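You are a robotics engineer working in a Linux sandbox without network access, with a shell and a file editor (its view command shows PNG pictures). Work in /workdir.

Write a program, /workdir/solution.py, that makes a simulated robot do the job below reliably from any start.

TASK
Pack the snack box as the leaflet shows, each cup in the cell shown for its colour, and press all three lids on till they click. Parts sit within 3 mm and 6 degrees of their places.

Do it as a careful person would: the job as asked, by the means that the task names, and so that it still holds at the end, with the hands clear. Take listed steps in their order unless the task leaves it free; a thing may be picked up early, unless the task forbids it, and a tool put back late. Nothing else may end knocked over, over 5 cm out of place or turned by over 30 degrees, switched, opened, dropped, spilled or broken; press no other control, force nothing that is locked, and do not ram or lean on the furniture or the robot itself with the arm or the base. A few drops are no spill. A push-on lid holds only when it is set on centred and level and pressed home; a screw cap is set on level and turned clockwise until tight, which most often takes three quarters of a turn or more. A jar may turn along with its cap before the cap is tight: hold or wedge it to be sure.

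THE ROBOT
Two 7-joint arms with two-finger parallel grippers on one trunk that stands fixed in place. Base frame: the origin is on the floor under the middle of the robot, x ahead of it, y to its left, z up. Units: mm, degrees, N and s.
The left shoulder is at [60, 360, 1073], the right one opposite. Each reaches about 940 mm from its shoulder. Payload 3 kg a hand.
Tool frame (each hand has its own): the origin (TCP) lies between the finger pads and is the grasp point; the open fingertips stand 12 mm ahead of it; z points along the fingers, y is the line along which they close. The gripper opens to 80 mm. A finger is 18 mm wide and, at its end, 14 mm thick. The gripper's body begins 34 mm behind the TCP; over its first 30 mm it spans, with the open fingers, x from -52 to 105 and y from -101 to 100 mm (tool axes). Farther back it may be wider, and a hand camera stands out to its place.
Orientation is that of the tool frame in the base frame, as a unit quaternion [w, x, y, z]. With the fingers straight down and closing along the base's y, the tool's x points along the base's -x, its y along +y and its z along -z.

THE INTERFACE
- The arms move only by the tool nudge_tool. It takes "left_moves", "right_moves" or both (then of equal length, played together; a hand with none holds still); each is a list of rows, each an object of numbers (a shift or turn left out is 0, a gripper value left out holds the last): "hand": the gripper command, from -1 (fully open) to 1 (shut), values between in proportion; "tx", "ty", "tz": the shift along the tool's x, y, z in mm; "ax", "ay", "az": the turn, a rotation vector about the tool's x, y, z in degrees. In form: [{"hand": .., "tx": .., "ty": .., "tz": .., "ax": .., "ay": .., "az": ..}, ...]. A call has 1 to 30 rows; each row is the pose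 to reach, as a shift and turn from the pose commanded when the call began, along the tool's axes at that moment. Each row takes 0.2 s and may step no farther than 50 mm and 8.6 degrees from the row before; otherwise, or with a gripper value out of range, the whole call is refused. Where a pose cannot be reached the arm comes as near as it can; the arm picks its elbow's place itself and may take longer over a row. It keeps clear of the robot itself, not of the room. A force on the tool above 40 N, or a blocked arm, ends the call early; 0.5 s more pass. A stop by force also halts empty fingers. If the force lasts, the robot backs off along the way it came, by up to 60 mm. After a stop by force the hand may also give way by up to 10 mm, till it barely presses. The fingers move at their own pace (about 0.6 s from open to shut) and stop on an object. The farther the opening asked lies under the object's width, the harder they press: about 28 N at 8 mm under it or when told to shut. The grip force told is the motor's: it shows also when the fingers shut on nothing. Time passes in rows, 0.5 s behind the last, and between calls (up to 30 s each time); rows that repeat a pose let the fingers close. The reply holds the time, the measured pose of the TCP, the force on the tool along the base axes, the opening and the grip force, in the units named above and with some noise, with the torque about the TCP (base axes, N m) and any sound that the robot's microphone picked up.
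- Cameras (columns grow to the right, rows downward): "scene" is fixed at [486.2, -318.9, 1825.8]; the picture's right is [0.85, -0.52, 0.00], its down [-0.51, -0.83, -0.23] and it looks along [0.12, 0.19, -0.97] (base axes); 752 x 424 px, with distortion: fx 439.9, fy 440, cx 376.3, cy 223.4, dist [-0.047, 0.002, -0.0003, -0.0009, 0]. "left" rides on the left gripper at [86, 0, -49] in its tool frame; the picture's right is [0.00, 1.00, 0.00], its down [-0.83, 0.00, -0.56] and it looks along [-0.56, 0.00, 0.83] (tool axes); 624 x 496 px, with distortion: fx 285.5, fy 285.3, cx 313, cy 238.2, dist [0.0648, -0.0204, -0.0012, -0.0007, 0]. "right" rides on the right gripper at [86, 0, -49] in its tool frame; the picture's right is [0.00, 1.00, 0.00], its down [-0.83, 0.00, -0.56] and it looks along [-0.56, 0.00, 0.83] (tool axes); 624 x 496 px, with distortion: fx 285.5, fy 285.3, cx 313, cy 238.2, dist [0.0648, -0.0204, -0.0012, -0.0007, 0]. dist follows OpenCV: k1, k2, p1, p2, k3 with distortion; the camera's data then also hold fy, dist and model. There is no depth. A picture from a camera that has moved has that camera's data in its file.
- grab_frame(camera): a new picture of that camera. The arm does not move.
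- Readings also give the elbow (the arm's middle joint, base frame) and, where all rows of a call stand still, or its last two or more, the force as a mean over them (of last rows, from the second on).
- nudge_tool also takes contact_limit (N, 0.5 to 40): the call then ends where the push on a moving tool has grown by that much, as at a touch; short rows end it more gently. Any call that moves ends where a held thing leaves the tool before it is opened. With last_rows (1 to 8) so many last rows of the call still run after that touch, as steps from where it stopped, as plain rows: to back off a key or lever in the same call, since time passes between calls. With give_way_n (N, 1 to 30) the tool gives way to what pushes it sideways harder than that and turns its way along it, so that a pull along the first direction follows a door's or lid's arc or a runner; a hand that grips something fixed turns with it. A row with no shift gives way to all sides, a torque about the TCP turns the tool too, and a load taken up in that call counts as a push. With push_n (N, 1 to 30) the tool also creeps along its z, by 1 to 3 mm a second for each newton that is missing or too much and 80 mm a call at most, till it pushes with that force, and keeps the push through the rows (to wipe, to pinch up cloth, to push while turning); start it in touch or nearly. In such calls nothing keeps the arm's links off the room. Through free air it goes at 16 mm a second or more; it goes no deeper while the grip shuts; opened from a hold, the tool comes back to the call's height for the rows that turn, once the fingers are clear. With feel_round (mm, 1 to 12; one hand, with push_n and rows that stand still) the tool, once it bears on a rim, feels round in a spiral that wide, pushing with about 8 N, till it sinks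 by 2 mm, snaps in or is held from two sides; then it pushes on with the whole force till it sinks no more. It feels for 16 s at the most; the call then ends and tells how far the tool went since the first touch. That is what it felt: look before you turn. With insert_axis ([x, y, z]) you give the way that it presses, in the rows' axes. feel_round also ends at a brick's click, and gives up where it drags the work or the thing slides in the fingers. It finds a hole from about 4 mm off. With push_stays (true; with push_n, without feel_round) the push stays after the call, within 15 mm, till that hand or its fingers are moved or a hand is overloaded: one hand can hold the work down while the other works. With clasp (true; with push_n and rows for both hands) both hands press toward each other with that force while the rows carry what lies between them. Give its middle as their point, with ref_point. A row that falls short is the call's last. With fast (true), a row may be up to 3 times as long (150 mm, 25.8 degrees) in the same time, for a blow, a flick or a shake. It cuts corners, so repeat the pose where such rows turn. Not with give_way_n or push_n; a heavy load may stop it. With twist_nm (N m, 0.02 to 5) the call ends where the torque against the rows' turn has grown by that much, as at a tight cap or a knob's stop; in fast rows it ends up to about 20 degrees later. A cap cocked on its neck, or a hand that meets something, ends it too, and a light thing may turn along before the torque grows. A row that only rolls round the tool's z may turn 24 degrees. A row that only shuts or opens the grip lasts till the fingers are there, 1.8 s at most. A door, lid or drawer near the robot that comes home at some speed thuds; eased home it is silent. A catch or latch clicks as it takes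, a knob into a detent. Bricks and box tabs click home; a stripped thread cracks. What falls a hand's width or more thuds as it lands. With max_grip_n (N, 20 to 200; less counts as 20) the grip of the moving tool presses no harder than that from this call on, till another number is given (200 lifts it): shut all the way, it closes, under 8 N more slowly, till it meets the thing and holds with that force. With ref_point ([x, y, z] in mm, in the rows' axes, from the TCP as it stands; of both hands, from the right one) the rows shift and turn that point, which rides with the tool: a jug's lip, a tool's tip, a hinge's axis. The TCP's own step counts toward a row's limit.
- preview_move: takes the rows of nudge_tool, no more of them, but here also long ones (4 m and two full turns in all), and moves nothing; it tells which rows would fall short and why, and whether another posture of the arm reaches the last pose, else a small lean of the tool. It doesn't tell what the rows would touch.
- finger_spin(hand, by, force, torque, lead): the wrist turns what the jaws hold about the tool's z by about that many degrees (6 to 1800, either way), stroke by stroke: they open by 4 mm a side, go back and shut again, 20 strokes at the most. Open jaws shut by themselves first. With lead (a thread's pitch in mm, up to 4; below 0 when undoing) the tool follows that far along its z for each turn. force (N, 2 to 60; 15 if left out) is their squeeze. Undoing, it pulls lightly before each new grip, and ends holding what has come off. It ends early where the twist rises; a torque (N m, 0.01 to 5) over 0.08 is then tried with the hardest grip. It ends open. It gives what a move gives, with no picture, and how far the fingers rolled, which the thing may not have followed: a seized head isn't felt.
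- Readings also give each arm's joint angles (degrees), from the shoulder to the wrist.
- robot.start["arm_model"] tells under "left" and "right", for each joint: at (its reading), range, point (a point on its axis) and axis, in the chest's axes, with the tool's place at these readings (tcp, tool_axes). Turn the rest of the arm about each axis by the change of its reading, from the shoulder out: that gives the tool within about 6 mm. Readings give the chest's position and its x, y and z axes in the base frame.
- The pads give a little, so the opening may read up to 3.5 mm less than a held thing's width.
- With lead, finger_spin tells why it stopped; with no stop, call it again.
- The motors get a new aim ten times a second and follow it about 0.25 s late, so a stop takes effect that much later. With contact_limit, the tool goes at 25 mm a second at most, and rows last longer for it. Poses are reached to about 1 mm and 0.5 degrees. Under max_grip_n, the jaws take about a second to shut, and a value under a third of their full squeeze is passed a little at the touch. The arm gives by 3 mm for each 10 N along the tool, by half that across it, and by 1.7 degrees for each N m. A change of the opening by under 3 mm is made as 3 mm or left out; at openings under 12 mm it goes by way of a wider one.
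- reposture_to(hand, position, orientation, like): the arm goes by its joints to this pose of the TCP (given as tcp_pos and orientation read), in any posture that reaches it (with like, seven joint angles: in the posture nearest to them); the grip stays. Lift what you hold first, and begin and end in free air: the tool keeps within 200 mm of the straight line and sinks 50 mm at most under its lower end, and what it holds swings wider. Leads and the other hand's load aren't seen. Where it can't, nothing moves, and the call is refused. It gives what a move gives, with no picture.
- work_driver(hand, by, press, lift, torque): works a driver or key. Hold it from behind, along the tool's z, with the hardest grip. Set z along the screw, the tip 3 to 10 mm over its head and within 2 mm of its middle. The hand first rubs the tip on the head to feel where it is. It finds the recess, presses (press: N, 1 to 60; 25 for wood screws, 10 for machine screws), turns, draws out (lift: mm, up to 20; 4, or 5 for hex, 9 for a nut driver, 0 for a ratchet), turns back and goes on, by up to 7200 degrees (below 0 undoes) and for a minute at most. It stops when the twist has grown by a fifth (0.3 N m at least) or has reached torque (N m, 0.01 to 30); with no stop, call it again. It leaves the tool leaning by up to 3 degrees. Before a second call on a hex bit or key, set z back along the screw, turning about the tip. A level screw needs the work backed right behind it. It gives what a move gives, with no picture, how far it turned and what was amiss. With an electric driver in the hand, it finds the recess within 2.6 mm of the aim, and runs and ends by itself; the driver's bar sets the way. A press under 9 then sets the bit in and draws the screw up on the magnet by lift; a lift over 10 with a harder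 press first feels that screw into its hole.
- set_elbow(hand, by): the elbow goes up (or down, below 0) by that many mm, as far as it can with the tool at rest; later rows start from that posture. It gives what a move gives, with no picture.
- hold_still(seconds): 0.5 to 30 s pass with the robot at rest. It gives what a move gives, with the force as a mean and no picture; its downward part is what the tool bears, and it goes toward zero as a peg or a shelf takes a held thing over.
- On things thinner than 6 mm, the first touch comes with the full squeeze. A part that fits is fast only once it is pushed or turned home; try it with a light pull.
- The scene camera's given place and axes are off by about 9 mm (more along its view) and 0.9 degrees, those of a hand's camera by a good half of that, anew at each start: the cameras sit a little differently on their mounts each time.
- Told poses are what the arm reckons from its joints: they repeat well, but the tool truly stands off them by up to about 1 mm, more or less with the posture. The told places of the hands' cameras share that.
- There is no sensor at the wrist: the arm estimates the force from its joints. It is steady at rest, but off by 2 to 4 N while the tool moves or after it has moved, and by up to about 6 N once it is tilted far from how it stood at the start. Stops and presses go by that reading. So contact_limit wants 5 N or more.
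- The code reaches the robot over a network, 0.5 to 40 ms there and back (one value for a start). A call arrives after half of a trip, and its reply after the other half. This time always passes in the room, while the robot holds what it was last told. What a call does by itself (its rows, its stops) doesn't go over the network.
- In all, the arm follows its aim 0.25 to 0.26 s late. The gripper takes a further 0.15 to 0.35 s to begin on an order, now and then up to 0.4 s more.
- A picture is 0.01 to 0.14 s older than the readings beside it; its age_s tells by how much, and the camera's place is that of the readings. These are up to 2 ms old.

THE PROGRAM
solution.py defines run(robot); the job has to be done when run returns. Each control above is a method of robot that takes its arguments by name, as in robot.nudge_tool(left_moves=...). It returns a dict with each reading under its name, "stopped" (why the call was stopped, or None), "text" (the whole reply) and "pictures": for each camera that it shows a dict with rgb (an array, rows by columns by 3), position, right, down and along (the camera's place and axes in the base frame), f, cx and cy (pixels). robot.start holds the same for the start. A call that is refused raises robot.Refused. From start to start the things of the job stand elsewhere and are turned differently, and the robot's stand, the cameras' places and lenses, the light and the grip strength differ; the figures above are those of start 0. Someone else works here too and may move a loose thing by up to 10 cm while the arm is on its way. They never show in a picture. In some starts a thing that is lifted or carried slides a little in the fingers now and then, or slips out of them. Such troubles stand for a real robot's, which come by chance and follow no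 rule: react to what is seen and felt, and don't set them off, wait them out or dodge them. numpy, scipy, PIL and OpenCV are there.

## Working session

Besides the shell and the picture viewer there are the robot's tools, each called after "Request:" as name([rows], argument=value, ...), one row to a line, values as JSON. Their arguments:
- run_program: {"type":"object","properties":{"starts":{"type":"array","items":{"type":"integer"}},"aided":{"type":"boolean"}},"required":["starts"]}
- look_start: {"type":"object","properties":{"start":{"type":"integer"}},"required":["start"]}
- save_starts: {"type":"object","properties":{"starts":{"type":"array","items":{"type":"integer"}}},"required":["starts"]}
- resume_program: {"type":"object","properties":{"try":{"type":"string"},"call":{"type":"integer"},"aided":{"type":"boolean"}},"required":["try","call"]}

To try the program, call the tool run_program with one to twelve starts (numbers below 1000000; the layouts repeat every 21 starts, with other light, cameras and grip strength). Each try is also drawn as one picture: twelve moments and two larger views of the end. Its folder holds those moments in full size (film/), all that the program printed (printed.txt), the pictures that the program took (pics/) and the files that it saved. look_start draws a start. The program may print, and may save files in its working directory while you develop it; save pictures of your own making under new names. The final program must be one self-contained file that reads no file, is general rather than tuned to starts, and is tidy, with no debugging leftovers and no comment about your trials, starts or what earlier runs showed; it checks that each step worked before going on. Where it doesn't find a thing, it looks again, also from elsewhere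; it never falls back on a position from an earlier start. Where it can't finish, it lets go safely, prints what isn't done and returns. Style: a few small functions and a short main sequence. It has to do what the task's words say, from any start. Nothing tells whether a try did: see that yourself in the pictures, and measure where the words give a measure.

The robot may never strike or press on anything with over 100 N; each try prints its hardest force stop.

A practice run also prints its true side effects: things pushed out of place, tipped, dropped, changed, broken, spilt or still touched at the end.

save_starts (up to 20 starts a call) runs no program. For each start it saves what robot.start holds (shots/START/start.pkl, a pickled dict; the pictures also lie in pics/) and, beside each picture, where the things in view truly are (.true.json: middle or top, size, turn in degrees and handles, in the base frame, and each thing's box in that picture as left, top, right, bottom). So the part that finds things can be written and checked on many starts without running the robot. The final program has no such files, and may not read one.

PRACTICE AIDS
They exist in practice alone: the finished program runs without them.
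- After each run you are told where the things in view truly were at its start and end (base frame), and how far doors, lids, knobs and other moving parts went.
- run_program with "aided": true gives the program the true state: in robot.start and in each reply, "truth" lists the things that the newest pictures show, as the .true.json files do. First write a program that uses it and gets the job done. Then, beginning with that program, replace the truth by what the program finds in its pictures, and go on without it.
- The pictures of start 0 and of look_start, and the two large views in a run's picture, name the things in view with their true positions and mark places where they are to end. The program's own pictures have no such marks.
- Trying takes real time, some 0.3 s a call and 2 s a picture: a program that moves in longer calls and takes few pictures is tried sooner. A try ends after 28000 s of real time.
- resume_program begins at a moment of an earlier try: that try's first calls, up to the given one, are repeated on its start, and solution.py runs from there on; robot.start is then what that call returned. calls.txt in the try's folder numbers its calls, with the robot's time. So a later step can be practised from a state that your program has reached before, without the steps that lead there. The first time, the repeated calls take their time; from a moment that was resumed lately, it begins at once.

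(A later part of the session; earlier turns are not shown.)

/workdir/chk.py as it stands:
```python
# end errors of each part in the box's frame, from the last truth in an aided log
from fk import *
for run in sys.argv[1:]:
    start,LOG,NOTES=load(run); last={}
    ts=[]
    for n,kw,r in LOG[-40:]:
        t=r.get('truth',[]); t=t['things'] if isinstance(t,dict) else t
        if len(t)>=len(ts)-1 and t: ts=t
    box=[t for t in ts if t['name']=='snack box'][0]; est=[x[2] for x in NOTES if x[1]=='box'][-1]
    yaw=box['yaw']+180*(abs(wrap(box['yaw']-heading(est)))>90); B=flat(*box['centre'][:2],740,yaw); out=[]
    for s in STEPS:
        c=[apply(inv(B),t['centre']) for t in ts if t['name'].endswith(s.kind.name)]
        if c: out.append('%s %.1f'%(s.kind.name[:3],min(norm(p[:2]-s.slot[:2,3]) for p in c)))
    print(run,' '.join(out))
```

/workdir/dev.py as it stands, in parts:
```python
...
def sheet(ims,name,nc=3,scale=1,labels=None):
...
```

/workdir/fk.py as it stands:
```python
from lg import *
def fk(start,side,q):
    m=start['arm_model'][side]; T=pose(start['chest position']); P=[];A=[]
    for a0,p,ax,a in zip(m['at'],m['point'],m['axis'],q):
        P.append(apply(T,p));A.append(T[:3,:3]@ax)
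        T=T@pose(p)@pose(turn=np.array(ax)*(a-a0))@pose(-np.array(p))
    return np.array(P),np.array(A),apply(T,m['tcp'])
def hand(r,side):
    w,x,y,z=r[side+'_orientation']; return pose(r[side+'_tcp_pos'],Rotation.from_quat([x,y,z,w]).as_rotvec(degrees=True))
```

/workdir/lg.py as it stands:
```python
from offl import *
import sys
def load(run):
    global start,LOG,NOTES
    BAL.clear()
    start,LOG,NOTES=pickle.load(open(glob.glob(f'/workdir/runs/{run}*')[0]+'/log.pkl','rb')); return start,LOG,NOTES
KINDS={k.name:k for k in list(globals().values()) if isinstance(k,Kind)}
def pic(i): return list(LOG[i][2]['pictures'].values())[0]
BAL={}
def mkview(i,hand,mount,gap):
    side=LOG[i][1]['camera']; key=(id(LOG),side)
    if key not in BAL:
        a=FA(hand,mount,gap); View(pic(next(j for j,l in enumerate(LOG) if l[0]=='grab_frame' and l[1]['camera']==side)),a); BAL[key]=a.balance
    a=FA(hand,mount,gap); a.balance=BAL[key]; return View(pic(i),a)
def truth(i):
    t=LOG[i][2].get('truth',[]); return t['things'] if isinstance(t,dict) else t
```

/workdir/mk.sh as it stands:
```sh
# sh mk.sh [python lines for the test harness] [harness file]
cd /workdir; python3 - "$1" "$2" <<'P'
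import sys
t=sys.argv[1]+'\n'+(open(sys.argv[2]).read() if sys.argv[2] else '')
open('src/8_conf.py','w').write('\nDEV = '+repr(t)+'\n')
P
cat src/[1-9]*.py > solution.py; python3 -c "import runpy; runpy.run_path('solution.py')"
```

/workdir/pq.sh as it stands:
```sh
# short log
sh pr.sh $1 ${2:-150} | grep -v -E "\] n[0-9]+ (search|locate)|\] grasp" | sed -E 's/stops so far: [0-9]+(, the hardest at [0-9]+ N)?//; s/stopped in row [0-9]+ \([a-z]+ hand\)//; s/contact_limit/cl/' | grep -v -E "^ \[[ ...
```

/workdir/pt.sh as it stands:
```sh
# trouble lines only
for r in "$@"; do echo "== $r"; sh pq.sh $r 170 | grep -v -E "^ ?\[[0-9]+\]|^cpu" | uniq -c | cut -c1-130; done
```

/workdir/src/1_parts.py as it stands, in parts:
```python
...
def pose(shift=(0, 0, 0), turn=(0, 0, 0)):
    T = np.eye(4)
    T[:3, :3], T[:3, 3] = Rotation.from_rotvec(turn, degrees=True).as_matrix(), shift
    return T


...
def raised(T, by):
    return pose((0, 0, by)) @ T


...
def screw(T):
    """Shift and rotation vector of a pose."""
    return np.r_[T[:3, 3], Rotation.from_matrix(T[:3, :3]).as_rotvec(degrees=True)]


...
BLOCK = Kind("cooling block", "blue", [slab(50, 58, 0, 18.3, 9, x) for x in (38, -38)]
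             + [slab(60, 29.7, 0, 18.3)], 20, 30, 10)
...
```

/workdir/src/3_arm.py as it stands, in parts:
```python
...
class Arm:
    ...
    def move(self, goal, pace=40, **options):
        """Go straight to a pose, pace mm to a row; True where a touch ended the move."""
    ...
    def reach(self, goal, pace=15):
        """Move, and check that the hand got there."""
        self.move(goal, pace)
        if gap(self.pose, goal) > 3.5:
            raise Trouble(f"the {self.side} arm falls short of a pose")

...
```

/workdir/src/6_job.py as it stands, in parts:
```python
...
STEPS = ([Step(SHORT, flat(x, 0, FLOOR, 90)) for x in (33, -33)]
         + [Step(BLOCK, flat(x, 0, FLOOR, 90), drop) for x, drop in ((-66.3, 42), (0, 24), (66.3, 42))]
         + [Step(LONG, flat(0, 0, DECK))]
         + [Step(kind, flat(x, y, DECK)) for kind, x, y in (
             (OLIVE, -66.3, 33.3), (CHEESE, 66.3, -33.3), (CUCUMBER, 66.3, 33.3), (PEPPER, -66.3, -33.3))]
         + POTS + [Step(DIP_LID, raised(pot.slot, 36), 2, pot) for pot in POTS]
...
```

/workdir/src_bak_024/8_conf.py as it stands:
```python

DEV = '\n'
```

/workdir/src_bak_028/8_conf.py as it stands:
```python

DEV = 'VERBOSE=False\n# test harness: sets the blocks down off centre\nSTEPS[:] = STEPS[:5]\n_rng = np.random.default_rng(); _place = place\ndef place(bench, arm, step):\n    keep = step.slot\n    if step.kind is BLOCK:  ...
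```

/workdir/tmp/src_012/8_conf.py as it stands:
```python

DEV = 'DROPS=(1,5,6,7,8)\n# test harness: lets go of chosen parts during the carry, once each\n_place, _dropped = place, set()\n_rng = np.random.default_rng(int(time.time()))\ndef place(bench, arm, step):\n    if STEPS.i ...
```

Request:
run_program(starts=[18,12,3,20,16,9], aided=true)

```text
start 18: the program ran to its end; ended at 847 s after 524 calls; force stops 1, the hardest at 40 N; side effects: none; picture: runs/030_start18/film.png
truly, at the start (base frame, mm): snack box middle [480.0, 4.0, 767.0], turned -143.0 degrees; cooling block middle [413.0, 393.0, 758.0], turned -26.0 degrees; cooling block middle [418.0, 280.0, 758.0], turned -82.0 degrees; cooling block middle [430.0, 193.0, 758.0], turned -82.0 degrees; short divider middle [415.0, -201.0, 772.0], turned 2.0 degrees; short divider middle [416.0, -241.0, 772.0], turned 2.0 degrees; long divider middle [454.0, -160.0, 762.0], turned 2.0 degrees; pepper cup middle [466.0, -385.0, 770.0], turned -88.0 degrees; cucumber cup middle [380.0, -304.0, 770.0], turned -88.0 degrees; cheese cup middle [569.0, -207.0, 770.0], turned -65.0 degrees; olive cup middle [356.0, -396.0, 770.0], turned -97.0 degrees; hummus pot middle [469.0, -310.0, 770.0], turned -152.0 degrees; hummus pot middle [550.0, -382.0, 770.0], turned -88.0 degrees; dip lid middle [662.0, -270.0, 754.0], turned -109.0 degrees; dip lid middle [662.0, -405.0, 752.0], turned -174.0 degrees; snack box lid middle [588.0, 304.0, 778.0], turned -82.0 degrees
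truly, at the end (base frame, mm): snack box middle [482.0, 9.0, 767.0], turned -143.0 degrees; cooling block middle [428.0, -30.0, 754.0], turned -144.0 degrees; cooling block middle [483.0, 8.0, 754.0], turned -143.0 degrees; cooling block middle [535.0, 49.0, 754.0], turned -145.0 degrees; short divider middle [456.0, -10.0, 768.0], turned 127.0 degrees; short divider middle [509.0, 29.0, 768.0], turned 127.0 degrees; long divider middle [482.0, 10.0, 778.0], turned 37.0 degrees; pepper cup middle [515.0, 75.0, 786.0], turned -47.0 degrees; cucumber cup middle [449.0, -57.0, 786.0], turned -47.0 degrees; cheese cup middle [410.0, -3.0, 786.0], turned -53.0 degrees; olive cup middle [555.0, 21.0, 786.0], turned -6.0 degrees; hummus pot middle [502.0, -18.0, 786.0], turned -121.0 degrees; hummus pot middle [462.0, 35.0, 786.0], turned -56.0 degrees; dip lid middle [462.0, 35.0, 805.0], turned -136.0 degrees; dip lid middle [502.0, -18.0, 806.0], turned -44.0 degrees; snack box lid middle [482.0, 9.0, 815.0], turned 37.0 degrees

start 12: the program ran to its end; ended at 824 s after 513 calls; force stops 0; side effects: none; picture: runs/030_start12/film.png
truly, at the start (base frame, mm): snack box middle [518.0, 10.0, 767.0], turned 111.0 degrees; cooling block middle [421.0, 396.0, 758.0], turned -90.0 degrees; cooling block middle [421.0, 308.0, 758.0], turned -90.0 degrees; cooling block middle [421.0, 220.0, 758.0], turned -90.0 degrees; short divider middle [410.0, -195.0, 772.0], turned 0.0 degrees; short divider middle [410.0, -235.0, 772.0], turned 0.0 degrees; long divider middle [450.0, -155.0, 762.0], turned 0.0 degrees; pepper cup middle [461.0, -399.0, 770.0], turned -55.0 degrees; cucumber cup middle [364.0, -288.0, 770.0], turned -85.0 degrees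; cheese cup middle [528.0, -213.0, 770.0], turned -70.0 degrees; olive cup middle [357.0, -395.0, 770.0], turned -28.0 degrees; hummus pot middle [527.0, -307.0, 770.0], turned 167.0 degrees; hummus pot middle [540.0, -380.0, 770.0], turned -90.0 degrees; dip lid middle [663.0, -297.0, 754.0], turned -12.0 degrees; dip lid middle [646.0, -398.0, 753.0], turned -101.0 degrees; snack box lid middle [593.0, 307.0, 778.0], turned -90.0 degrees
truly, at the end (base frame, mm): snack box middle [519.0, 12.0, 767.0], turned 111.0 degrees; cooling block middle [542.0, -50.0, 754.0], turned -68.0 degrees; cooling block middle [518.0, 12.0, 754.0], turned -67.0 degrees; cooling block middle [495.0, 74.0, 754.0], turned -68.0 degrees; short divider middle [531.0, -18.0, 768.0], turned 21.0 degrees; short divider middle [507.0, 44.0, 768.0], turned 21.0 degrees; long divider middle [518.0, 13.0, 778.0], turned 111.0 degrees; pepper cup middle [464.0, 63.0, 786.0], turned -29.0 degrees; cucumber cup middle [575.0, -37.0, 786.0], turned -74.0 degrees; cheese cup middle [511.0, -61.0, 786.0], turned -74.0 degrees; olive cup middle [526.0, 86.0, 786.0], turned 38.0 degrees; hummus pot middle [549.0, 24.0, 786.0], turned -107.0 degrees; hummus pot middle [488.0, 0.0, 786.0], turned -79.0 degrees; dip lid middle [488.0, 0.0, 806.0], turned -26.0 degrees; dip lid middle [549.0, 24.0, 806.0], turned 16.0 degrees; snack box lid middle [519.0, 12.0, 815.0], turned -69.0 degrees

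start 3: the program ran to its end; ended at 838 s after 502 calls; force stops 0; side effects: none; picture: runs/030_start3/film.png
truly, at the start (base frame, mm): snack box middle [604.0, 59.0, 767.0], turned -179.0 degrees; cooling block middle [453.0, 443.0, 758.0], turned -90.0 degrees; cooling block middle [453.0, 355.0, 758.0], turned -90.0 degrees; cooling block middle [391.0, 221.0, 757.0], turned -13.0 degrees; short divider middle [440.0, -168.0, 772.0], turned 4.0 degrees; short divider middle [443.0, -207.0, 772.0], turned 4.0 degrees; long divider middle [477.0, -125.0, 762.0], turned 4.0 degrees; pepper cup middle [498.0, -349.0, 770.0], turned -86.0 degrees; cucumber cup middle [409.0, -272.0, 770.0], turned -86.0 degrees; cheese cup middle [493.0, -266.0, 770.0], turned -86.0 degrees; olive cup middle [414.0, -355.0, 770.0], turned -86.0 degrees; hummus pot middle [564.0, -192.0, 770.0], turned -98.0 degrees; hummus pot middle [572.0, -294.0, 770.0], turned -130.0 degrees; dip lid middle [709.0, -256.0, 752.0], turned 169.0 degrees; dip lid middle [669.0, -338.0, 754.0], turned -86.0 degrees; snack box lid middle [625.0, 355.0, 778.0], turned -90.0 degrees
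truly, at the end (base frame, mm): snack box middle [606.0, 61.0, 767.0], turned -178.0 degrees; cooling block middle [539.0, 60.0, 754.0], turned -179.0 degrees; cooling block middle [672.0, 63.0, 754.0], turned 2.0 degrees; short divider middle [573.0, 60.0, 768.0], turned 92.0 degrees; short divider middle [639.0, 62.0, 768.0], turned 92.0 degrees; long divider middle [607.0, 61.0, 778.0], turned 2.0 degrees; pepper cup middle [672.0, 97.0, 786.0], turned -99.0 degrees; cucumber cup middle [541.0, 25.0, 786.0], turned -119.0 degrees; cheese cup middle [540.0, 93.0, 786.0], turned -119.0 degrees; olive cup middle [674.0, 29.0, 786.0], turned -100.0 degrees; hummus pot middle [607.0, 28.0, 786.0], turned -111.0 degrees; hummus pot middle [606.0, 93.0, 786.0], turned -143.0 degrees; dip lid middle [606.0, 93.0, 805.0], turned 166.0 degrees; dip lid middle [607.0, 28.0, 806.0], turned -90.0 degrees; snack box lid middle [606.0, 61.0, 814.0], turned 2.0 degrees; snack box cup board middle [535.0, -242.0, 749.0], turned -86.0 degrees

start 20: the program ran to its end; ended at 878 s after 527 calls; force stops 0; side effects: none; picture: runs/030_start20/film.png
truly, at the start (base frame, mm): snack box middle [683.0, 13.0, 767.0], turned 108.0 degrees; cooling block middle [468.0, 404.0, 758.0], turned -66.0 degrees; cooling block middle [503.0, 305.0, 758.0], turned -90.0 degrees; cooling block middle [491.0, 171.0, 757.0], turned -20.0 degrees; short divider middle [510.0, -195.0, 772.0], turned 0.0 degrees; short divider middle [510.0, -235.0, 772.0], turned 0.0 degrees; long divider middle [550.0, -155.0, 762.0], turned 0.0 degrees; pepper cup middle [556.0, -380.0, 770.0], turned -90.0 degrees; cucumber cup middle [472.0, -297.0, 770.0], turned -90.0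 degrees; cheese cup middle [556.0, -297.0, 770.0], turned -90.0 degrees; olive cup middle [449.0, -381.0, 770.0], turned -69.0 degrees; hummus pot middle [640.0, -297.0, 770.0], turned -90.0 degrees; hummus pot middle [659.0, -229.0, 770.0], turned -3.0 degrees; dip lid middle [761.0, -275.0, 754.0], turned 117.0 degrees; dip lid middle [728.0, -380.0, 754.0], turned -90.0 degrees; snack box lid middle [675.0, 305.0, 778.0], turned -90.0 degrees
truly, at the end (base frame, mm): snack box middle [684.0, 14.0, 767.0], turned 108.0 degrees; cooling block middle [705.0, -48.0, 754.0], turned -71.0 degrees; cooling block middle [685.0, 15.0, 754.0], turned -72.0 degrees; cooling block middle [664.0, 76.0, 754.0], turned 109.0 degrees; short divider middle [695.0, -17.0, 768.0], turned 18.0 degrees; short divider middle [674.0, 45.0, 768.0], turned 18.0 degrees; long divider middle [684.0, 14.0, 778.0], turned 108.0 degrees; pepper cup middle [632.0, 67.0, 786.0], turned -77.0 degrees; cucumber cup middle [735.0, -38.0, 786.0], turned -86.0 degrees; cheese cup middle [673.0, -59.0, 786.0], turned -87.0 degrees; olive cup middle [696.0, 87.0, 786.0], turned -126.0 degrees; hummus pot middle [652.0, 4.0, 786.0], turned -77.0 degrees; hummus pot middle [715.0, 24.0, 786.0], turned 0.0 degrees; dip lid middle [652.0, 4.0, 806.0], turned 58.0 degrees; dip lid middle [715.0, 24.0, 805.0], turned -67.0 degrees; snack box lid middle [684.0, 14.0, 815.0], turned -72.0 degrees

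start 16: the program ran to its end; ended at 880 s after 534 calls; force stops 0; side effects: none; picture: runs/030_start16/film.png
truly, at the start (base frame, mm): snack box middle [636.0, 24.0, 767.0], turned 168.0 degrees; cooling block middle [573.0, 424.0, 758.0], turned 154.0 degrees; cooling block middle [565.0, 314.0, 758.0], turned -93.0 degrees; cooling block middle [515.0, 205.0, 758.0], turned -126.0 degrees; short divider middle [536.0, -211.0, 772.0], turned 3.0 degrees; short divider middle [538.0, -251.0, 772.0], turned 3.0 degrees; long divider middle [575.0, -169.0, 762.0], turned 3.0 degrees; pepper cup middle [591.0, -394.0, 770.0], turned -87.0 degrees; cucumber cup middle [503.0, -315.0, 770.0], turned -87.0 degrees; cheese cup middle [652.0, -311.0, 770.0], turned -1.0 degrees; olive cup middle [507.0, -398.0, 770.0], turned -87.0 degrees; hummus pot middle [664.0, -230.0, 770.0], turned 14.0 degrees; hummus pot middle [675.0, -390.0, 770.0], turned -87.0 degrees; dip lid middle [758.0, -303.0, 754.0], turned -87.0 degrees; dip lid middle [762.0, -386.0, 754.0], turned -87.0 degrees; snack box lid middle [737.0, 306.0, 778.0], turned -93.0 degrees
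truly, at the end (base frame, mm): snack box middle [636.0, 25.0, 767.0], turned 168.0 degrees; cooling block middle [701.0, 11.0, 754.0], turned -13.0 degrees; cooling block middle [638.0, 25.0, 754.0], turned 167.0 degrees; cooling block middle [571.0, 38.0, 754.0], turned 168.0 degrees; short divider middle [668.0, 18.0, 768.0], turned 78.0 degrees; short divider middle [604.0, 32.0, 768.0], turned 78.0 degrees; long divider middle [637.0, 25.0, 778.0], turned -12.0 degrees; pepper cup middle [564.0, 7.0, 786.0], turned -95.0 degrees; cucumber cup middle [707.0, 43.0, 786.0], turned -65.0 degrees; cheese cup middle [693.0, -22.0, 786.0], turned -19.0 degrees; olive cup middle [578.0, 72.0, 786.0], turned -115.0 degrees; hummus pot middle [629.0, -7.0, 786.0], turned -95.0 degrees; dip lid middle [629.0, -7.0, 805.0], turned -159.0 degrees; dip lid middle [644.0, 57.0, 805.0], turned -54.0 degrees; snack box lid middle [636.0, 25.0, 815.0], turned -12.0 degrees; snack box cup board middle [630.0, -287.0, 749.0], turned -87.0 degrees

start 9: the program ran to its end; ended at 828 s after 504 calls; force stops 0; side effects: none; picture: runs/030_start9/film.png
truly, at the start (base frame, mm): snack box middle [677.0, -29.0, 767.0], turned -56.0 degrees; cooling block middle [508.0, 372.0, 758.0], turned -23.0 degrees; cooling block middle [553.0, 255.0, 758.0], turned -90.0 degrees; cooling block middle [496.0, 137.0, 758.0], turned -11.0 degrees; short divider middle [560.0, -245.0, 772.0], turned 0.0 degrees; short divider middle [560.0, -285.0, 772.0], turned 0.0 degrees; long divider middle [600.0, -205.0, 762.0], turned 0.0 degrees; pepper cup middle [643.0, -444.0, 770.0], turned 138.0 degrees; cucumber cup middle [522.0, -347.0, 770.0], turned -90.0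 degrees; cheese cup middle [666.0, -362.0, 770.0], turned -179.0 degrees; olive cup middle [501.0, -450.0, 770.0], turned -47.0 degrees; hummus pot middle [702.0, -260.0, 770.0], turned -19.0 degrees; hummus pot middle [746.0, -426.0, 770.0], turned 90.0 degrees; dip lid middle [814.0, -344.0, 754.0], turned -98.0 degrees; dip lid middle [824.0, -453.0, 751.0], turned -30.0 degrees; snack box lid middle [725.0, 255.0, 778.0], turned -90.0 degrees
truly, at the end (base frame, mm): snack box middle [649.0, -22.0, 767.0], turned -57.0 degrees; cooling block middle [687.0, -78.0, 754.0], turned -55.0 degrees; cooling block middle [650.0, -21.0, 754.0], turned -55.0 degrees; cooling block middle [611.0, 33.0, 754.0], turned 124.0 degrees; short divider middle [667.0, -50.0, 768.0], turned 33.0 degrees; short divider middle [631.0, 5.0, 768.0], turned 33.0 degrees; long divider middle [649.0, -22.0, 778.0], turned -57.0 degrees; pepper cup middle [585.0, 14.0, 786.0], turned 177.0 degrees; cucumber cup middle [713.0, -59.0, 786.0], turned -131.0 degrees; cheese cup middle [657.0, -96.0, 786.0], turned 129.0 degrees; olive cup middle [641.0, 52.0, 786.0], turned 42.0 degrees; hummus pot middle [677.0, -4.0, 786.0], turned -80.0 degrees; hummus pot middle [622.0, -40.0, 786.0], turned 38.0 degrees; dip lid middle [677.0, -4.0, 805.0], turned 100.0 degrees; dip lid middle [622.0, -40.0, 805.0], turned 168.0 degrees; snack box lid middle [649.0, -22.0, 815.0], turned -56.0 degrees
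```

```bash
cd /workdir; sh pt.sh $(ls runs | grep ^030) | cut -c1-120; python3 chk.py $(ls runs | grep ^030); grep -h "box lid (" runs/030*/printed.txt | grep -v search | sed -E 's/^\[[0-9]+\] n[0-9]+ //; s/\| true-est/e/' | cut -c1-150; grep -n -B8 -A6 "40 N\|above" runs/030_start18/printed.txt | head -40 | cut -c1-250
```

```text
== 030_start12
      1 block: it slipped out of the left hand
      2 TEST askew [ 0. 1.7 51. 0. 0. 2. ]
      1 TEST moved [ 662.5 -296.6 747.2] [ 762.5 -296.6 740. ] 722.5484985180118 (np.float64(-199.7289567673277), np.flo
      1 dip lid: it is no longer where it was
      1 box lid: it slipped out of the left hand
      1 The box is packed and all three lids have clicked.
== 030_start16
      1 TEST askew [ 5. 0. 51. 0. 0. 0.]
      1 TEST askew [ 0. 1.7 51. 0. 0. -2. ]
      1 TEST askew [ 0. -1.7 51. 0. 0. -2. ]
      1 TEST moved [ 757.1 -303.8 747.7] [ 857.1 -303.8 740. ] 820.6615071457821 (np.float64(-226.48564265580143), np.fl
      1 dip lid: it is no longer where it was
      1 dip lid: it slipped out of the right hand
      1 The box is packed and all three lids have clicked.
== 030_start18
      1 TEST askew [ 0. -1.7 51. 0. 0. 2. ]
      1 block: the fingers missed it
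      1 TEST askew [ 0. -1.7 51. 0. 0. -2. ]
      1 TEST askew [-4.8 0. 51. 0. 0. 0. ]
      1 TEST moved [ 661.3 -269.9 746.8] [ 761.3 -326.2 740. ] 721.5268307491428 (np.float64(-276.2034072778836), np.flo
      1 dip lid: it is no longer where it was
      1 dip lid: : the force on the tool passed its limit at 40 N (the readings are from after the stop); the commanded 
      1 The box is packed and all three lids have clicked.
== 030_start20
      1 TEST askew [ 0. -1.7 51. 0. 0. -2. ]
      1 TEST askew [ 4.1 0. 51. 0. 0. 0. ]
      1 TEST askew [ 5. 0. 51. 0. 0. 0.]
      1 TEST moved [ 760.5 -274.1 747. ] [ 860.5 -274.1 740. ] 852.2238071177437 (np.float64(-106.69114810009364), np.fl
      1 dip lid: it is no longer where it was
      1 The box is packed and all three lids have clicked.
== 030_start3
      1 TEST askew [ 5.4 0. 51. 0. 0. 0. ]
      2 TEST askew [ 0. -1.7 51. 0. 0. 2. ]
      1 TEST moved [ 706.7 -255.9 746.6] [ 806.7 -255.9 740. ] 774.1005974105196 (np.float64(-110.75121338449105), np.fl
      1 dip lid: it is no longer where it was
      1 The box is packed and all three lids have clicked.
== 030_start9
      1 TEST askew [-5.8 0. 51. 0. 0. 0. ]
      1 TEST askew [ 5.8 0. 51. 0. 0. 0. ]
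      1 TEST askew [ 0. -1.7 51. 0. 0. 2. ]
      1 TEST moved [ 813.3 -343.8 748.6] [ 880. -343.8 740. ] 882.8779808643224 (np.float64(-182.88346590988778), np.flo
      1 dip lid: it is no longer where it was
      1 The box is packed and all three lids have clicked.
030_start12 sho 0.8 sho 1.2 coo 0.3 coo 1.0 coo 0.8 lon 1.4 oli 0.4 che 1.1 cuc 1.5 pep 1.0 hum 1.1 hum 0.1 dip 1.1 dip 0.1 box 0.0
030_start16 sho 0.3 sho 0.3 coo 0.8 coo 2.0 coo 0.3 lon 1.0 oli 0.6 che 1.1 cuc 1.1 pep 0.8 hum 1.2 hum 0.6 dip 1.2 dip 0.6 box 0.0
030_start18 sho 0.9 sho 0.7 coo 0.1 coo 1.4 coo 1.4 lon 1.0 oli 1.3 che 1.6 cuc 0.5 pep 0.5 hum 0.4 hum 0.6 dip 0.4 dip 0.6 box 0.0
030_start20 sho 0.9 sho 0.4 coo 1.2 coo 1.4 coo 1.2 lon 0.0 oli 0.9 che 0.4 cuc 1.4 pep 0.3 hum 0.7 hum 0.4 dip 0.7 dip 0.4 box 0.0
030_start3 sho 0.2 sho 0.2 coo 0.4 coo 1.0 coo 1.5 lon 1.0 oli 1.2 che 1.8 cuc 0.4 pep 1.0 hum 0.3 hum 1.7 dip 0.3 dip 1.7 box 0.0
030_start9 sho 0.3 sho 0.7 coo 2.0 coo 1.4 coo 1.9 lon 0.0 oli 0.3 che 0.3 cuc 0.5 pep 1.5 hum 0.2 hum 0.9 dip 0.2 dip 0.9 box 0.0
locate box lid (593.6,308.1,747.6) y-89.9 t0.0 sup [1.0] off [ 0.3  0.9 -0.   0.  -0.   0.4] e [-0.6 -1.1  0.4] y-90.0 t0
pick box lid (593.8,308.2,748.1) y-90.2 t0.0 sup [1.0, 1.0] e [-0.8 -1.2 -0.1] y-90.0 t0
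stray box lid (593.7,308.1,748.0) y-90.4 t0.0 sup [1.0, 1.0, 1.0] e [ 0.3 -1.1  0. ] y-90.0 t0
locate box lid (594.1,308.3,748.0) y-90.5 t0.0 sup [1.0] off [-0.1  0.4 -0.   0.  -0.  -0.1] e [-0.1 -1.3  0. ] y-90.0 t0
pick box lid (594.3,308.3,748.2) y-90.6 t0.0 sup [1.0, 1.0] e [-0.3 -1.3 -0.2] y-90.0 t0
after box lid (519.7,12.9,785.0) y-68.8 t0.0 sup [1.0] off [-0.1  0.1  0.   0.  -0.   0.1] e [-0.7 -0.9 -0. ] y-69.0 t0
locate box lid (736.8,306.3,747.3) y-92.2 t0.0 sup [0.99] off [ 0.1  0.5 -0.   0.  -0.   0.2] e [ 0.2 -0.3  0.7] y-93.0 t0
pick box lid (737.1,306.4,747.9) y-92.4 t0.0 sup [0.86, 1.0] e [-0.1 -0.4  0.1] y-93.0 t0
after box lid (635.5,25.2,785.0) y-12.2 t0.0 sup [1.0] off [-0.   0.2 -0.  -0.   0.  -0.1] e [ 0.5 -0.2  0. ] y-12.0 t0
locate box lid (588.3,305.0,747.0) y-81.4 t0.0 sup [1.0] off [ 0.4  0.4 -0.1 -0.  -0.   0.4] e [-0.3 -1.   1. ] y-82.0 t0
pick box lid (588.3,304.7,747.4) y-81.7 t0.0 sup [1.0, 1.0] e [-0.3 -0.7  0.6] y-82.0 t0
after box lid (482.1,9.7,785.0) y-143.1 t0.0 sup [1.0] off [-0.2 -0.3 -0.   0.  -0.   0.2] e [-0.1 -0.7  0. ] y37.0 t0
locate box lid (674.4,306.2,747.8) y-90.0 t0.0 sup [0.94] off [-0.7  0.7 -0.   0.  -0.   0.2] e [ 0.6 -1.2  0.2] y-90.0 t0
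pick box lid (674.6,306.1,748.6) y-90.1 t0.0 sup [0.78, 1.0] e [ 0.4 -1.1 -0.6] y-90.0 t0
after box lid (684.0,14.6,785.0) y-71.9 t0.0 sup [1.0] off [ 0.   0.1  0.  -0.  -0.   0. ] e [-0.  -0.6 -0. ] y-72.0 t0
locate box lid (624.9,355.6,747.4) y-90.0 t0.0 sup [1.0] off [ 0.6  1.3  0.   0.   0.  -0. ] e [ 0.1 -0.6  0.6] y-90.0 t0
pick box lid (625.4,355.7,747.9) y-90.2 t0.0 sup [0.71, 1.0] e [-0.4 -0.7  0.1] y-90.0 t0
after box lid (605.8,61.9,784.9) y-178.3 t0.0 sup [1.0] off [ 0.  -0.5 -0.1  0.   0.   0.1] e [ 0.2 -0.9 -0.9] y2.0 t0
locate box lid (725.0,255.9,747.1) y-89.5 t0.0 sup [0.95] off [ 0.2  0.6 -0.  -0.  -0.   0.1] e [-0.  -0.9  0.9] y-90.0 t0
pick box lid (724.9,255.7,747.4) y-89.8 t0.0 sup [0.98, 1.0] e [ 0.1 -0.7  0.6] y-90.0 t0
after box lid (649.0,-22.1,785.0) y-56.2 t0.0 sup [1.0] off [-0.5  0.1  0.  -0.  -0.   0.2] e [-0.   0.1 -0. ] y-56.0 t0
153-[433] short by False [-0.2 -0.7 -3.2  0.3  0.1  0.4]
154-   [437] right t691.0 {'contact_limit': 5} [501.6, -17.4, 824.1] F [0.4, -0.7, 0.9] open 0.0 27.8 heard: snap / stopped in row 17 (right hand) TOUCH
155-[443] n95 box box (483.2,8.3,740.0) y-143.2 t0.0 sup [0.94] off [-0.2  1.5 -0.   0.   0.   0.1] | true-est [-1.2  0.7  0. ] y-143.0 t0
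156-[443] n96 after dip lid (503.0,-18.4,800.1) y-143.1 t0.0 sup [0.95] off [ 0.1 -0.1  0.1  0.   0.   0.1] | true-est [-1.  -0.6 -0.1] y-44.0 t0
157-[445] n97 locate dip lid (762.5,-326.9,738.9) y0.3 t0.0 sup [1.0] off [-1.2  0.4  1.2 -0.   0.  -0. ] | true-est [0.5 0.9 1.1] y-109.0 t0
158-[445] grasp 90 0 147
159-[445] plan 147
160-[445] drag 135 [-45.  -77.9   0. ]
161:   [446] right t709.8 {} [764.6, -326.1, 820.8] F [0.1, 2.0, 1.6] open 79.6 0.1 stopped in row 2 (right hand): the force on the tool passed its limit at 40 N (the readings are from after the stop)
162:dip lid: stopped in row 2 (right hand): the force on the tool passed its limit at 40 N (the readings are from after the stop); the commanded pose is now the measured one
163-[450] n98 box box (482.3,8.0,740.0) y-143.3 t0.0 sup [0.85] off [ 0.8 -0.3  0.  -0.   0.  -0.1] | true-est [-0.3  1.  -0. ] y-143.0 t0
164-[450] n99 found box (482.3,8.0,740.0) y-143.3 t0.0 sup [0.85] | true-est [-0.3  1.   0. ] y-143.0 t0
165-[457] n100 search dip lid (763.7,-327.3,740.0) y-0.0 t0.0 sup [0.07, 0.07, 0.08] | true-est [  5.3 -13.7   0. ] y-127.0 t0
166-[457] n101 stray dip lid (768.8,-342.2,737.9) y0.2 t0.0 sup [1.0, 1.0, 1.0] | true-est [0.2 1.2 2.1] y-127.0 t0
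167-[459] n102 locate dip lid (768.2,-341.5,739.1) y0.2 t0.0 sup [1.0] off [-0.6  0.8  1.3 -0.  -0.  -0. ] | true-est [0.8 0.5 0.9] y-127.0 t0
168-[459] grasp 90 0 89
```

```bash
cd /workdir && cat > t38.py <<'E'
from lg import *
start,LOG,NOTES=load('030_start18')
for i in range(443,451):
    n,kw,r=LOG[i]; s='right'
    print(i,n,r.get('t'),r.get(s+'_tcp_pos'),r.get(s+'_orientation'),r.get(s+'_contact_force'),r.get('stopped'),len(kw.get(s+'_moves',[])))
    if i in(445,446): print([np.round(list(m.values()),0).tolist() for m in kw[s+'_moves']]); print(r['text'][:1500])
ims=[pic(i)['rgb'] for i in range(440,466) if LOG[i][0]=='grab_frame']
sheet(ims[:6],'a.jpg',3,labels=[i for i in range(440,466) if LOG[i][0]=='grab_frame'])
E
python3 t38.py; sed -n 168,180p runs/030_start18/printed.txt | cut -c1-200; grep -h -A7 "stray dip lid" runs/030_start{12,16,20,3,9}/printed.txt | cut -c1-170
```

```text
443 nudge_tool 700.9 [753.5, -310.4, 860.7] [0.099, 0.858, -0.469, 0.184] [0.6, -0.6, 1.5] None 14
444 grab_frame None None None None None 0
445 nudge_tool 708.9 [763.6, -326.7, 834.1] [0.0, 0.711, -0.703, 0.001] [-0.7, 1.9, 0.7] None 9
[[1.0, 0.0, 4.0, -2.0, -3.0, 4.0], [2.0, 0.0, 8.0, -3.0, -6.0, 8.0], [2.0, 0.0, 12.0, -4.0, -9.0, 11.0], [3.0, 0.0, 16.0, -5.0, -12.0, 15.0], [4.0, 0.0, 20.0, -6.0, -15.0, 19.0], [5.0, 0.0, 24.0, -6.0, -18.0, 24.0], [6.0, 0.0, 28.0, -7.0, -21.0, 28.0], [7.0, 0.0, 32.0, -7.0, -23.0, 32.0], [7.0, 0.0, 32.0, -7.0, -23.0, 32.0]]
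t: 708.9
left_tcp_pos: [540.0, 376.3, 970.0]
left_orientation: [0.072, 0.702, 0.704, -0.075]
left_contact_force: [1.2, -1.3, -1.1]
left_ft_torque: [0.25, 0.11, -0.15]
left_opening: 80.0
left_gripper_force: 0.0
left_joint angles: [9.0, -2.5, -14.0, 137.7, 15.4, 47.1, -105.5]
left_elbow: [127.9, 369.0, 1392.1]
right_tcp_pos: [763.6, -326.7, 834.1]
right_orientation: [0.0, 0.711, -0.703, 0.001]
right_contact_force: [-0.7, 1.9, 0.7]
right_ft_torque: [-0.23, 0.07, 0.09]
right_opening: 79.6
right_gripper_force: 0.1
right_joint angles: [-11.0, 45.6, 16.7, 88.6, -16.1, 48.0, -78.8]
right_elbow: [339.9, -390.1, 1238.1]
right joints allow a turn about the tool's z of: [230.0, -150.0]
chest position: [0.0, 0.0, 1072.9]
chest axes: [[1.0, 0.0, 0.0001], [0.0, 1.0, 0.0], [-0.0001, 0.0, 1.0]]
446 nudge_tool 709.8 [764.6, -326.1, 820.8] [-0.002, 0.711, -0.703, 0.003] [0.1, 2.0, 1.6] stopped in row 2 (right hand): the force on the tool passed its limit at 40 N (the readings are from after the stop); the commanded pose is now the measured one 2
[[0.0, 0.0, 26.0, -0.0, -0.0, 0.0], [0.0, 0.0, 26.0, -0.0, -0.0, 0.0]]
t: 709.8
left_tcp_pos: [540.1, 376.1, 970.0]
left_orientation: [0.072, 0.702, 0.704, -0.075]
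left_contact_force: [0.9, -1.0, -1.5]
left_ft_torque: [0.18, 0.19, -0.14]
left_opening: 80.0
left_gripper_force: 0.0
left_joint angles: [9.0, -2.5, -14.0, 137.7, 15.4, 47.1, -105.5]
left_elbow: [127.9, 369.0, 1392.1]
right_tcp_pos: [764.6, -326.1, 820.8]
right_orientation: [-0.002, 0.711, -0.703, 0.003]
right_contact_force: [0.1, 2.0, 1.6]
right_ft_torque: [-0.34, 0.01, -0.03]
right_opening: 79.6
right_gripper_force: 0.1
right_joint angles: [-10.8, 47.0, 16.4, 88.3, -16.5, 46.7, -78.6]
right_elbow: [344.1, -390.0, 1231.1]
right joints allow a turn about the tool's z of: [230.0, -150.0]
chest position: [0.0, 0.0, 1072.9]
chest axes: [[1.0, 0.0, 0.0001], [0.0, 1.0, 0.0], [-0.0001, 0.0, 1.0]]
stops so far: 1, the hardest at 40 N
stopped in row 2 (right hand): the force on the tool passed its limit at 40 N (the readings are from after the stop); the commanded pose is now the measured one
447 nudge_tool 710.8 [765.0, -326.2, 834.4] [-0.002, 0.711, -0.703, 0.003] [0.6, 0.6, 0.8] None 2
448 nudge_tool 715.1 [468.9, 12.8, 921.1] [0.035, 0.965, -0.161, 0.203] [2.6, 0.9, -0.3] None 19
449 grab_frame None None None None None 0
450 nudge_tool 719.9 [693.6, -245.8, 943.7] [-0.177, 0.013, 0.984, 0.001] [0.6, 2.0, 0.0] None 21
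[459] grasp 90 0 89
[459] plan 89
[463] n103 pick dip lid (768.3,-341.5,739.6) y90.2 t0.0 sup [1.0, 0.85] | true-est [0.7 0.5 0.4] y-127.0 t0
[471] n104 box box (482.9,8.3,740.0) y-143.4 t0.0 sup [0.9] off [-0.7  0.1  0.  -0.  -0.  -0. ] | true-est [-0.9  0.7 -0. ] y-143.0 t0
[473] short by False [ 0.2 -0.4  0.2  0.2 -0.1  0.2]
   [477] right t761.3 {'contact_limit': 5} [463.1, 34.6, 824.4] F [1.2, 0.5, 1.5] open 0.0 27.2 stopped in row 18 (right hand) TOUCH
[479] press 10 False 0.09999989280117916
[480] press 15 False -0.20000010719888905
   [480] right t766.4 {'push_n': 20} [463.8, 35.4, 822.6] F [-0.1, -1.5, 18.6] open 0.0 27.4 heard: snap
[481] press 20 True -1.4000001071988208
[486] n105 box box (483.3,8.1,740.0) y-143.2 t0.0 sup [0.95] off [-0.2  0.4  0.   0.  -0.   0.1] | true-est [-0.3  0.9 -0. ] y-143.0 t0
[486] n106 after dip lid (463.1,34.3,799.9) y-143.3 t0.0 sup [0.99] off [ 0.5  0.2 -0.1 -0.   0.  -0. ] | true-est [-1.1 -0.3 -0.9] y-136.0 t0
[489] n107 box box (482.1,9.3,740.0) y-143.3 t0.0 sup [0.89] off [ 0.3 -1.7 -0.   0.  -0.  -0.1] | true-est [ 0.9 -0.3 -0. ] y-143.0 t0
[391] n87 stray dip lid (763.3,-296.2,738.0) y0.8 t0.0 sup [1.0, 1.0, 1.0] | true-est [-0.3  0.2  2. ] y-12.0 t0
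[393] n88 locate dip lid (644.9,-396.2,746.1) y-0.8 t13.7 sup [1.0] off [ 0.   0.5  0.1 -0.  -0.  -0. ] | true-est [ 0.3 -0.6  1.1] y-101.0 t14
[393] grasp 310 0 2
[393] plan 2
[397] n89 pick dip lid (645.3,-396.5,746.7) y-49.8 t14.3 sup [1.0, 1.0] | true-est [-0.2 -0.3  0.5] y-101.0 t14
[406] n90 box box (518.4,12.6,740.0) y-68.8 t0.0 sup [1.0] off [ 0.5 -0.1  0.   0.  -0.   0. ] | true-est [ 0.6  0.4 -0. ] y111.0 t0
[408] short by False [-0.3  0.8  0.1  0.   0.2  0.1]
   [412] right t655.1 {'contact_limit': 5} [550.0, 26.1, 824.8] F [1.8, -0.5, 1.5] open 0.0 28.3 heard: snap / stopped in row 16 (right hand) TOUCH
--
[396] n85 stray dip lid (853.8,-303.6,738.1) y2.8 t0.0 sup [1.0, 1.0, 0.99] | true-est [0.2 0.6 1.9] y-88.0 t0
[398] n86 locate dip lid (761.1,-386.4,748.8) y0.0 t0.0 sup [1.0] off [ 0.5  0.5  1.   0.  -0.   0. ] | true-est [ 0.9  0.4 -0.8] y-87.0 t0
[398] grasp 40 0 0
[398] plan 0
[401] n87 pick dip lid (761.1,-386.4,748.3) y40.0 t0.0 sup [1.0, 1.0] | true-est [ 0.9  0.4 -0.3] y-87.0 t0
   [406] right t671.2 {} [722.2, -238.2, 836.3] F [-1.5, -0.7, 1.0] open 49.1 0.0 stopped in row 7 (right hand): the held thing left the tool
dip lid: it slipped out of the right hand
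[413] n88 box box (636.4,24.5,740.0) y-12.5 t0.0 sup [0.88] off [ 0.6  0.4  0.   0.  -0.   0. ] | true-est [-0.4  0.5 -0. ] y168.0 t0
--
[419] n91 stray dip lid (733.9,-275.8,747.6) y0.8 t5.4 sup [1.0, 1.0, 1.0] | true-est [0.5 0.8 0.5] y-86.0 t0
[421] n92 locate dip lid (733.9,-275.7,747.7) y0.8 t5.3 sup [1.0] off [-0.   0.1  0.1 -0.  -0.  -0. ] | true-est [0.6 0.6 0.4] y-86.0 t0
[421] grasp 0 0 1
[421] plan 1
[425] n93 pick dip lid (734.0,-275.4,748.2) y0.8 t0.0 sup [1.0, 1.0] | true-est [ 1.   0.4 -0.2] y-86.0 t0
[433] n94 box box (634.7,24.5,740.0) y-12.6 t0.0 sup [0.95] off [-1.6 -0.4  0.   0.   0.  -0.1] | true-est [ 1.3  0.5 -0. ] y168.0 t0
[435] short by False [ 0.1 -0.2  0.6  0.1  0.1 -0.2]
   [439] right t722.6 {'contact_limit': 5} [642.0, 58.1, 824.5] F [-0.8, 0.0, 3.7] open 0.0 25.8 stopped in row 17 (right hand) TOUCH
--
[419] n89 stray dip lid (851.3,-273.9,738.5) y1.7 t0.0 sup [1.0, 1.0, 1.0] | true-est [-0.3 -1.1  1.5] y117.0 t0
[421] n90 locate dip lid (727.2,-379.3,748.0) y0.0 t0.0 sup [1.0] off [ 0.   0.1  0.8  0.  -0.   0. ] | true-est [ 0.8 -0.7  0. ] y-90.0 t0
[421] grasp 40 0 1
[421] plan 1
[424] n91 pick dip lid (727.0,-378.9,747.8) y40.0 t0.0 sup [1.0, 0.99] | true-est [ 1.  -1.1  0.2] y-90.0 t0
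[432] n92 box box (683.6,15.0,740.0) y-71.9 t0.0 sup [1.0] off [ 0.   0.7  0.   0.  -0.  -0.1] | true-est [ 0.4 -1.  -0. ] y108.0 t0
[434] short by False [ 0.2  0.2  0.3  0.1 -0.1  0. ]
   [438] right t731.1 {'contact_limit': 5} [716.0, 26.6, 824.7] F [0.1, -0.4, 1.7] open 0.0 22.4 stopped in row 18 (right hand) TOUCH
--
[402] n86 stray dip lid (800.5,-256.8,738.2) y0.6 t0.0 sup [1.0, 1.0, 1.0] | true-est [-0.5 -1.2  1.8] y169.0 t0
[404] n87 locate dip lid (668.7,-338.0,748.2) y0.0 t0.0 sup [1.0] off [ 0.4 -0.4  0.3  0.  -0.   0. ] | true-est [ 0.3  0.  -0.2] y-86.0 t0
[404] grasp 50 0 0
[404] plan 0
[407] n88 pick dip lid (668.9,-338.2,748.2) y50.0 t0.0 sup [1.0, 1.0] | true-est [ 0.1  0.2 -0.2] y-86.0 t0
[415] n89 box box (606.4,61.1,740.0) y-178.2 t0.0 sup [0.86] off [-0.4  0.2  0.  -0.  -0.  -0. ] | true-est [-0.4 -0.1 -0. ] y-178.0 t0
[417] short by False [ 0.   0.3 -0.4 -0.3  0.   0.2]
   [421] right t698.1 {'contact_limit': 5} [607.6, 28.0, 824.7] F [0.2, -2.1, 2.2] open 0.0 20.8 heard: snap / stopped in row 19 (right hand) TOUCH
--
[402] n87 stray dip lid (855.2,-344.7,737.9) y1.4 t0.0 sup [1.0, 1.0, 1.0] | true-est [-0.2  0.7  2.1] y-97.0 t0
[404] n88 locate dip lid (855.2,-345.0,740.3) y1.4 t0.0 sup [1.0] off [-0.  -0.3  2.4  0.   0.   0. ] | true-est [-0.2  1.  -0.3] y-97.0 t0
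[404] grasp 150 5 4
[404] plan 4
[407] n89 pick dip lid (855.5,-344.7,739.7) y151.4 t0.0 sup [1.0, 0.99] | true-est [-0.5  0.7  0.3] y-97.0 t0
[416] n90 box box (649.0,-22.4,740.0) y-56.7 t0.0 sup [1.0] off [ 0.1  0.1 -0.   0.  -0.   0.1] | true-est [0.  0.4 0. ] y-57.0 t0
[418] short by False [-0.2 -0.1  0.3 -0.1  0.1  0.3]
   [422] right t688.9 {'contact_limit': 5} [676.9, -4.2, 824.5] F [0.2, -0.6, 2.4] open 0.0 23.0 stopped in row 19 (right hand) TOUCH
```

View /workdir/tmp/a.jpg

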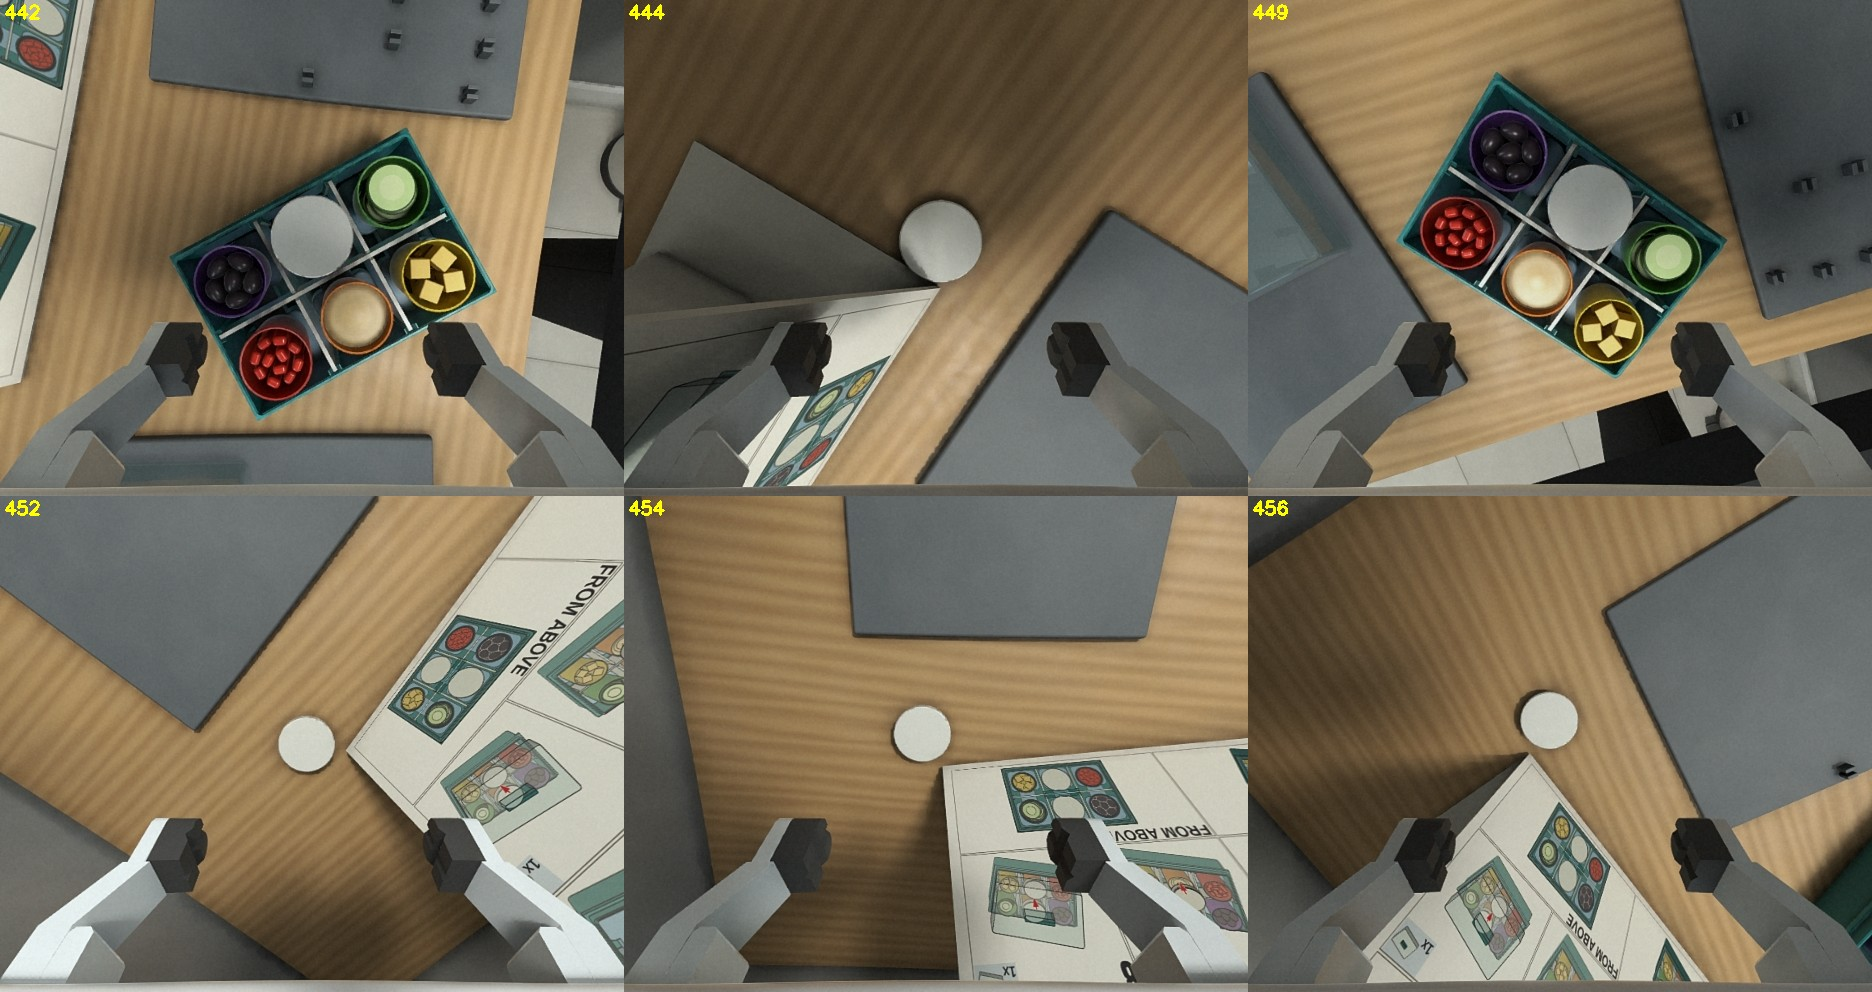

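```bash
cd /workdir && cat > hang.txt <<'E'
# test harness: blocks are let go askew over their cells
STEPS[:] = STEPS[:5]
_rng = np.random.default_rng(); _lower, _done = lower, set()
def lower(arm, step, slot):
    if step.kind is not BLOCK or step in _done: return _lower(arm, step, slot)
    _done.add(step); s = lambda: _rng.choice([-1, 1]); u = _rng.random()
    off = (pose((s() * _rng.uniform(9, 14), 0, 51)) if u < .3 else pose((0, s() * _rng.uniform(4, 7), 51)) if u < .45
           else pose((0, s() * _rng.uniform(2.5, 3.5), 51), (0, 0, s() * _rng.uniform(2.5, 4))))
    print("TEST askew", screw(off))
    arm.reach(raised(slot @ off, 15) @ inv(arm.load.held)); arm.move(slot @ off @ inv(arm.load.held), 3, contact_limit=7)
    return True
E
sh mk.sh "VERBOSE=False" hang.txt
```

```text
(no output)
```

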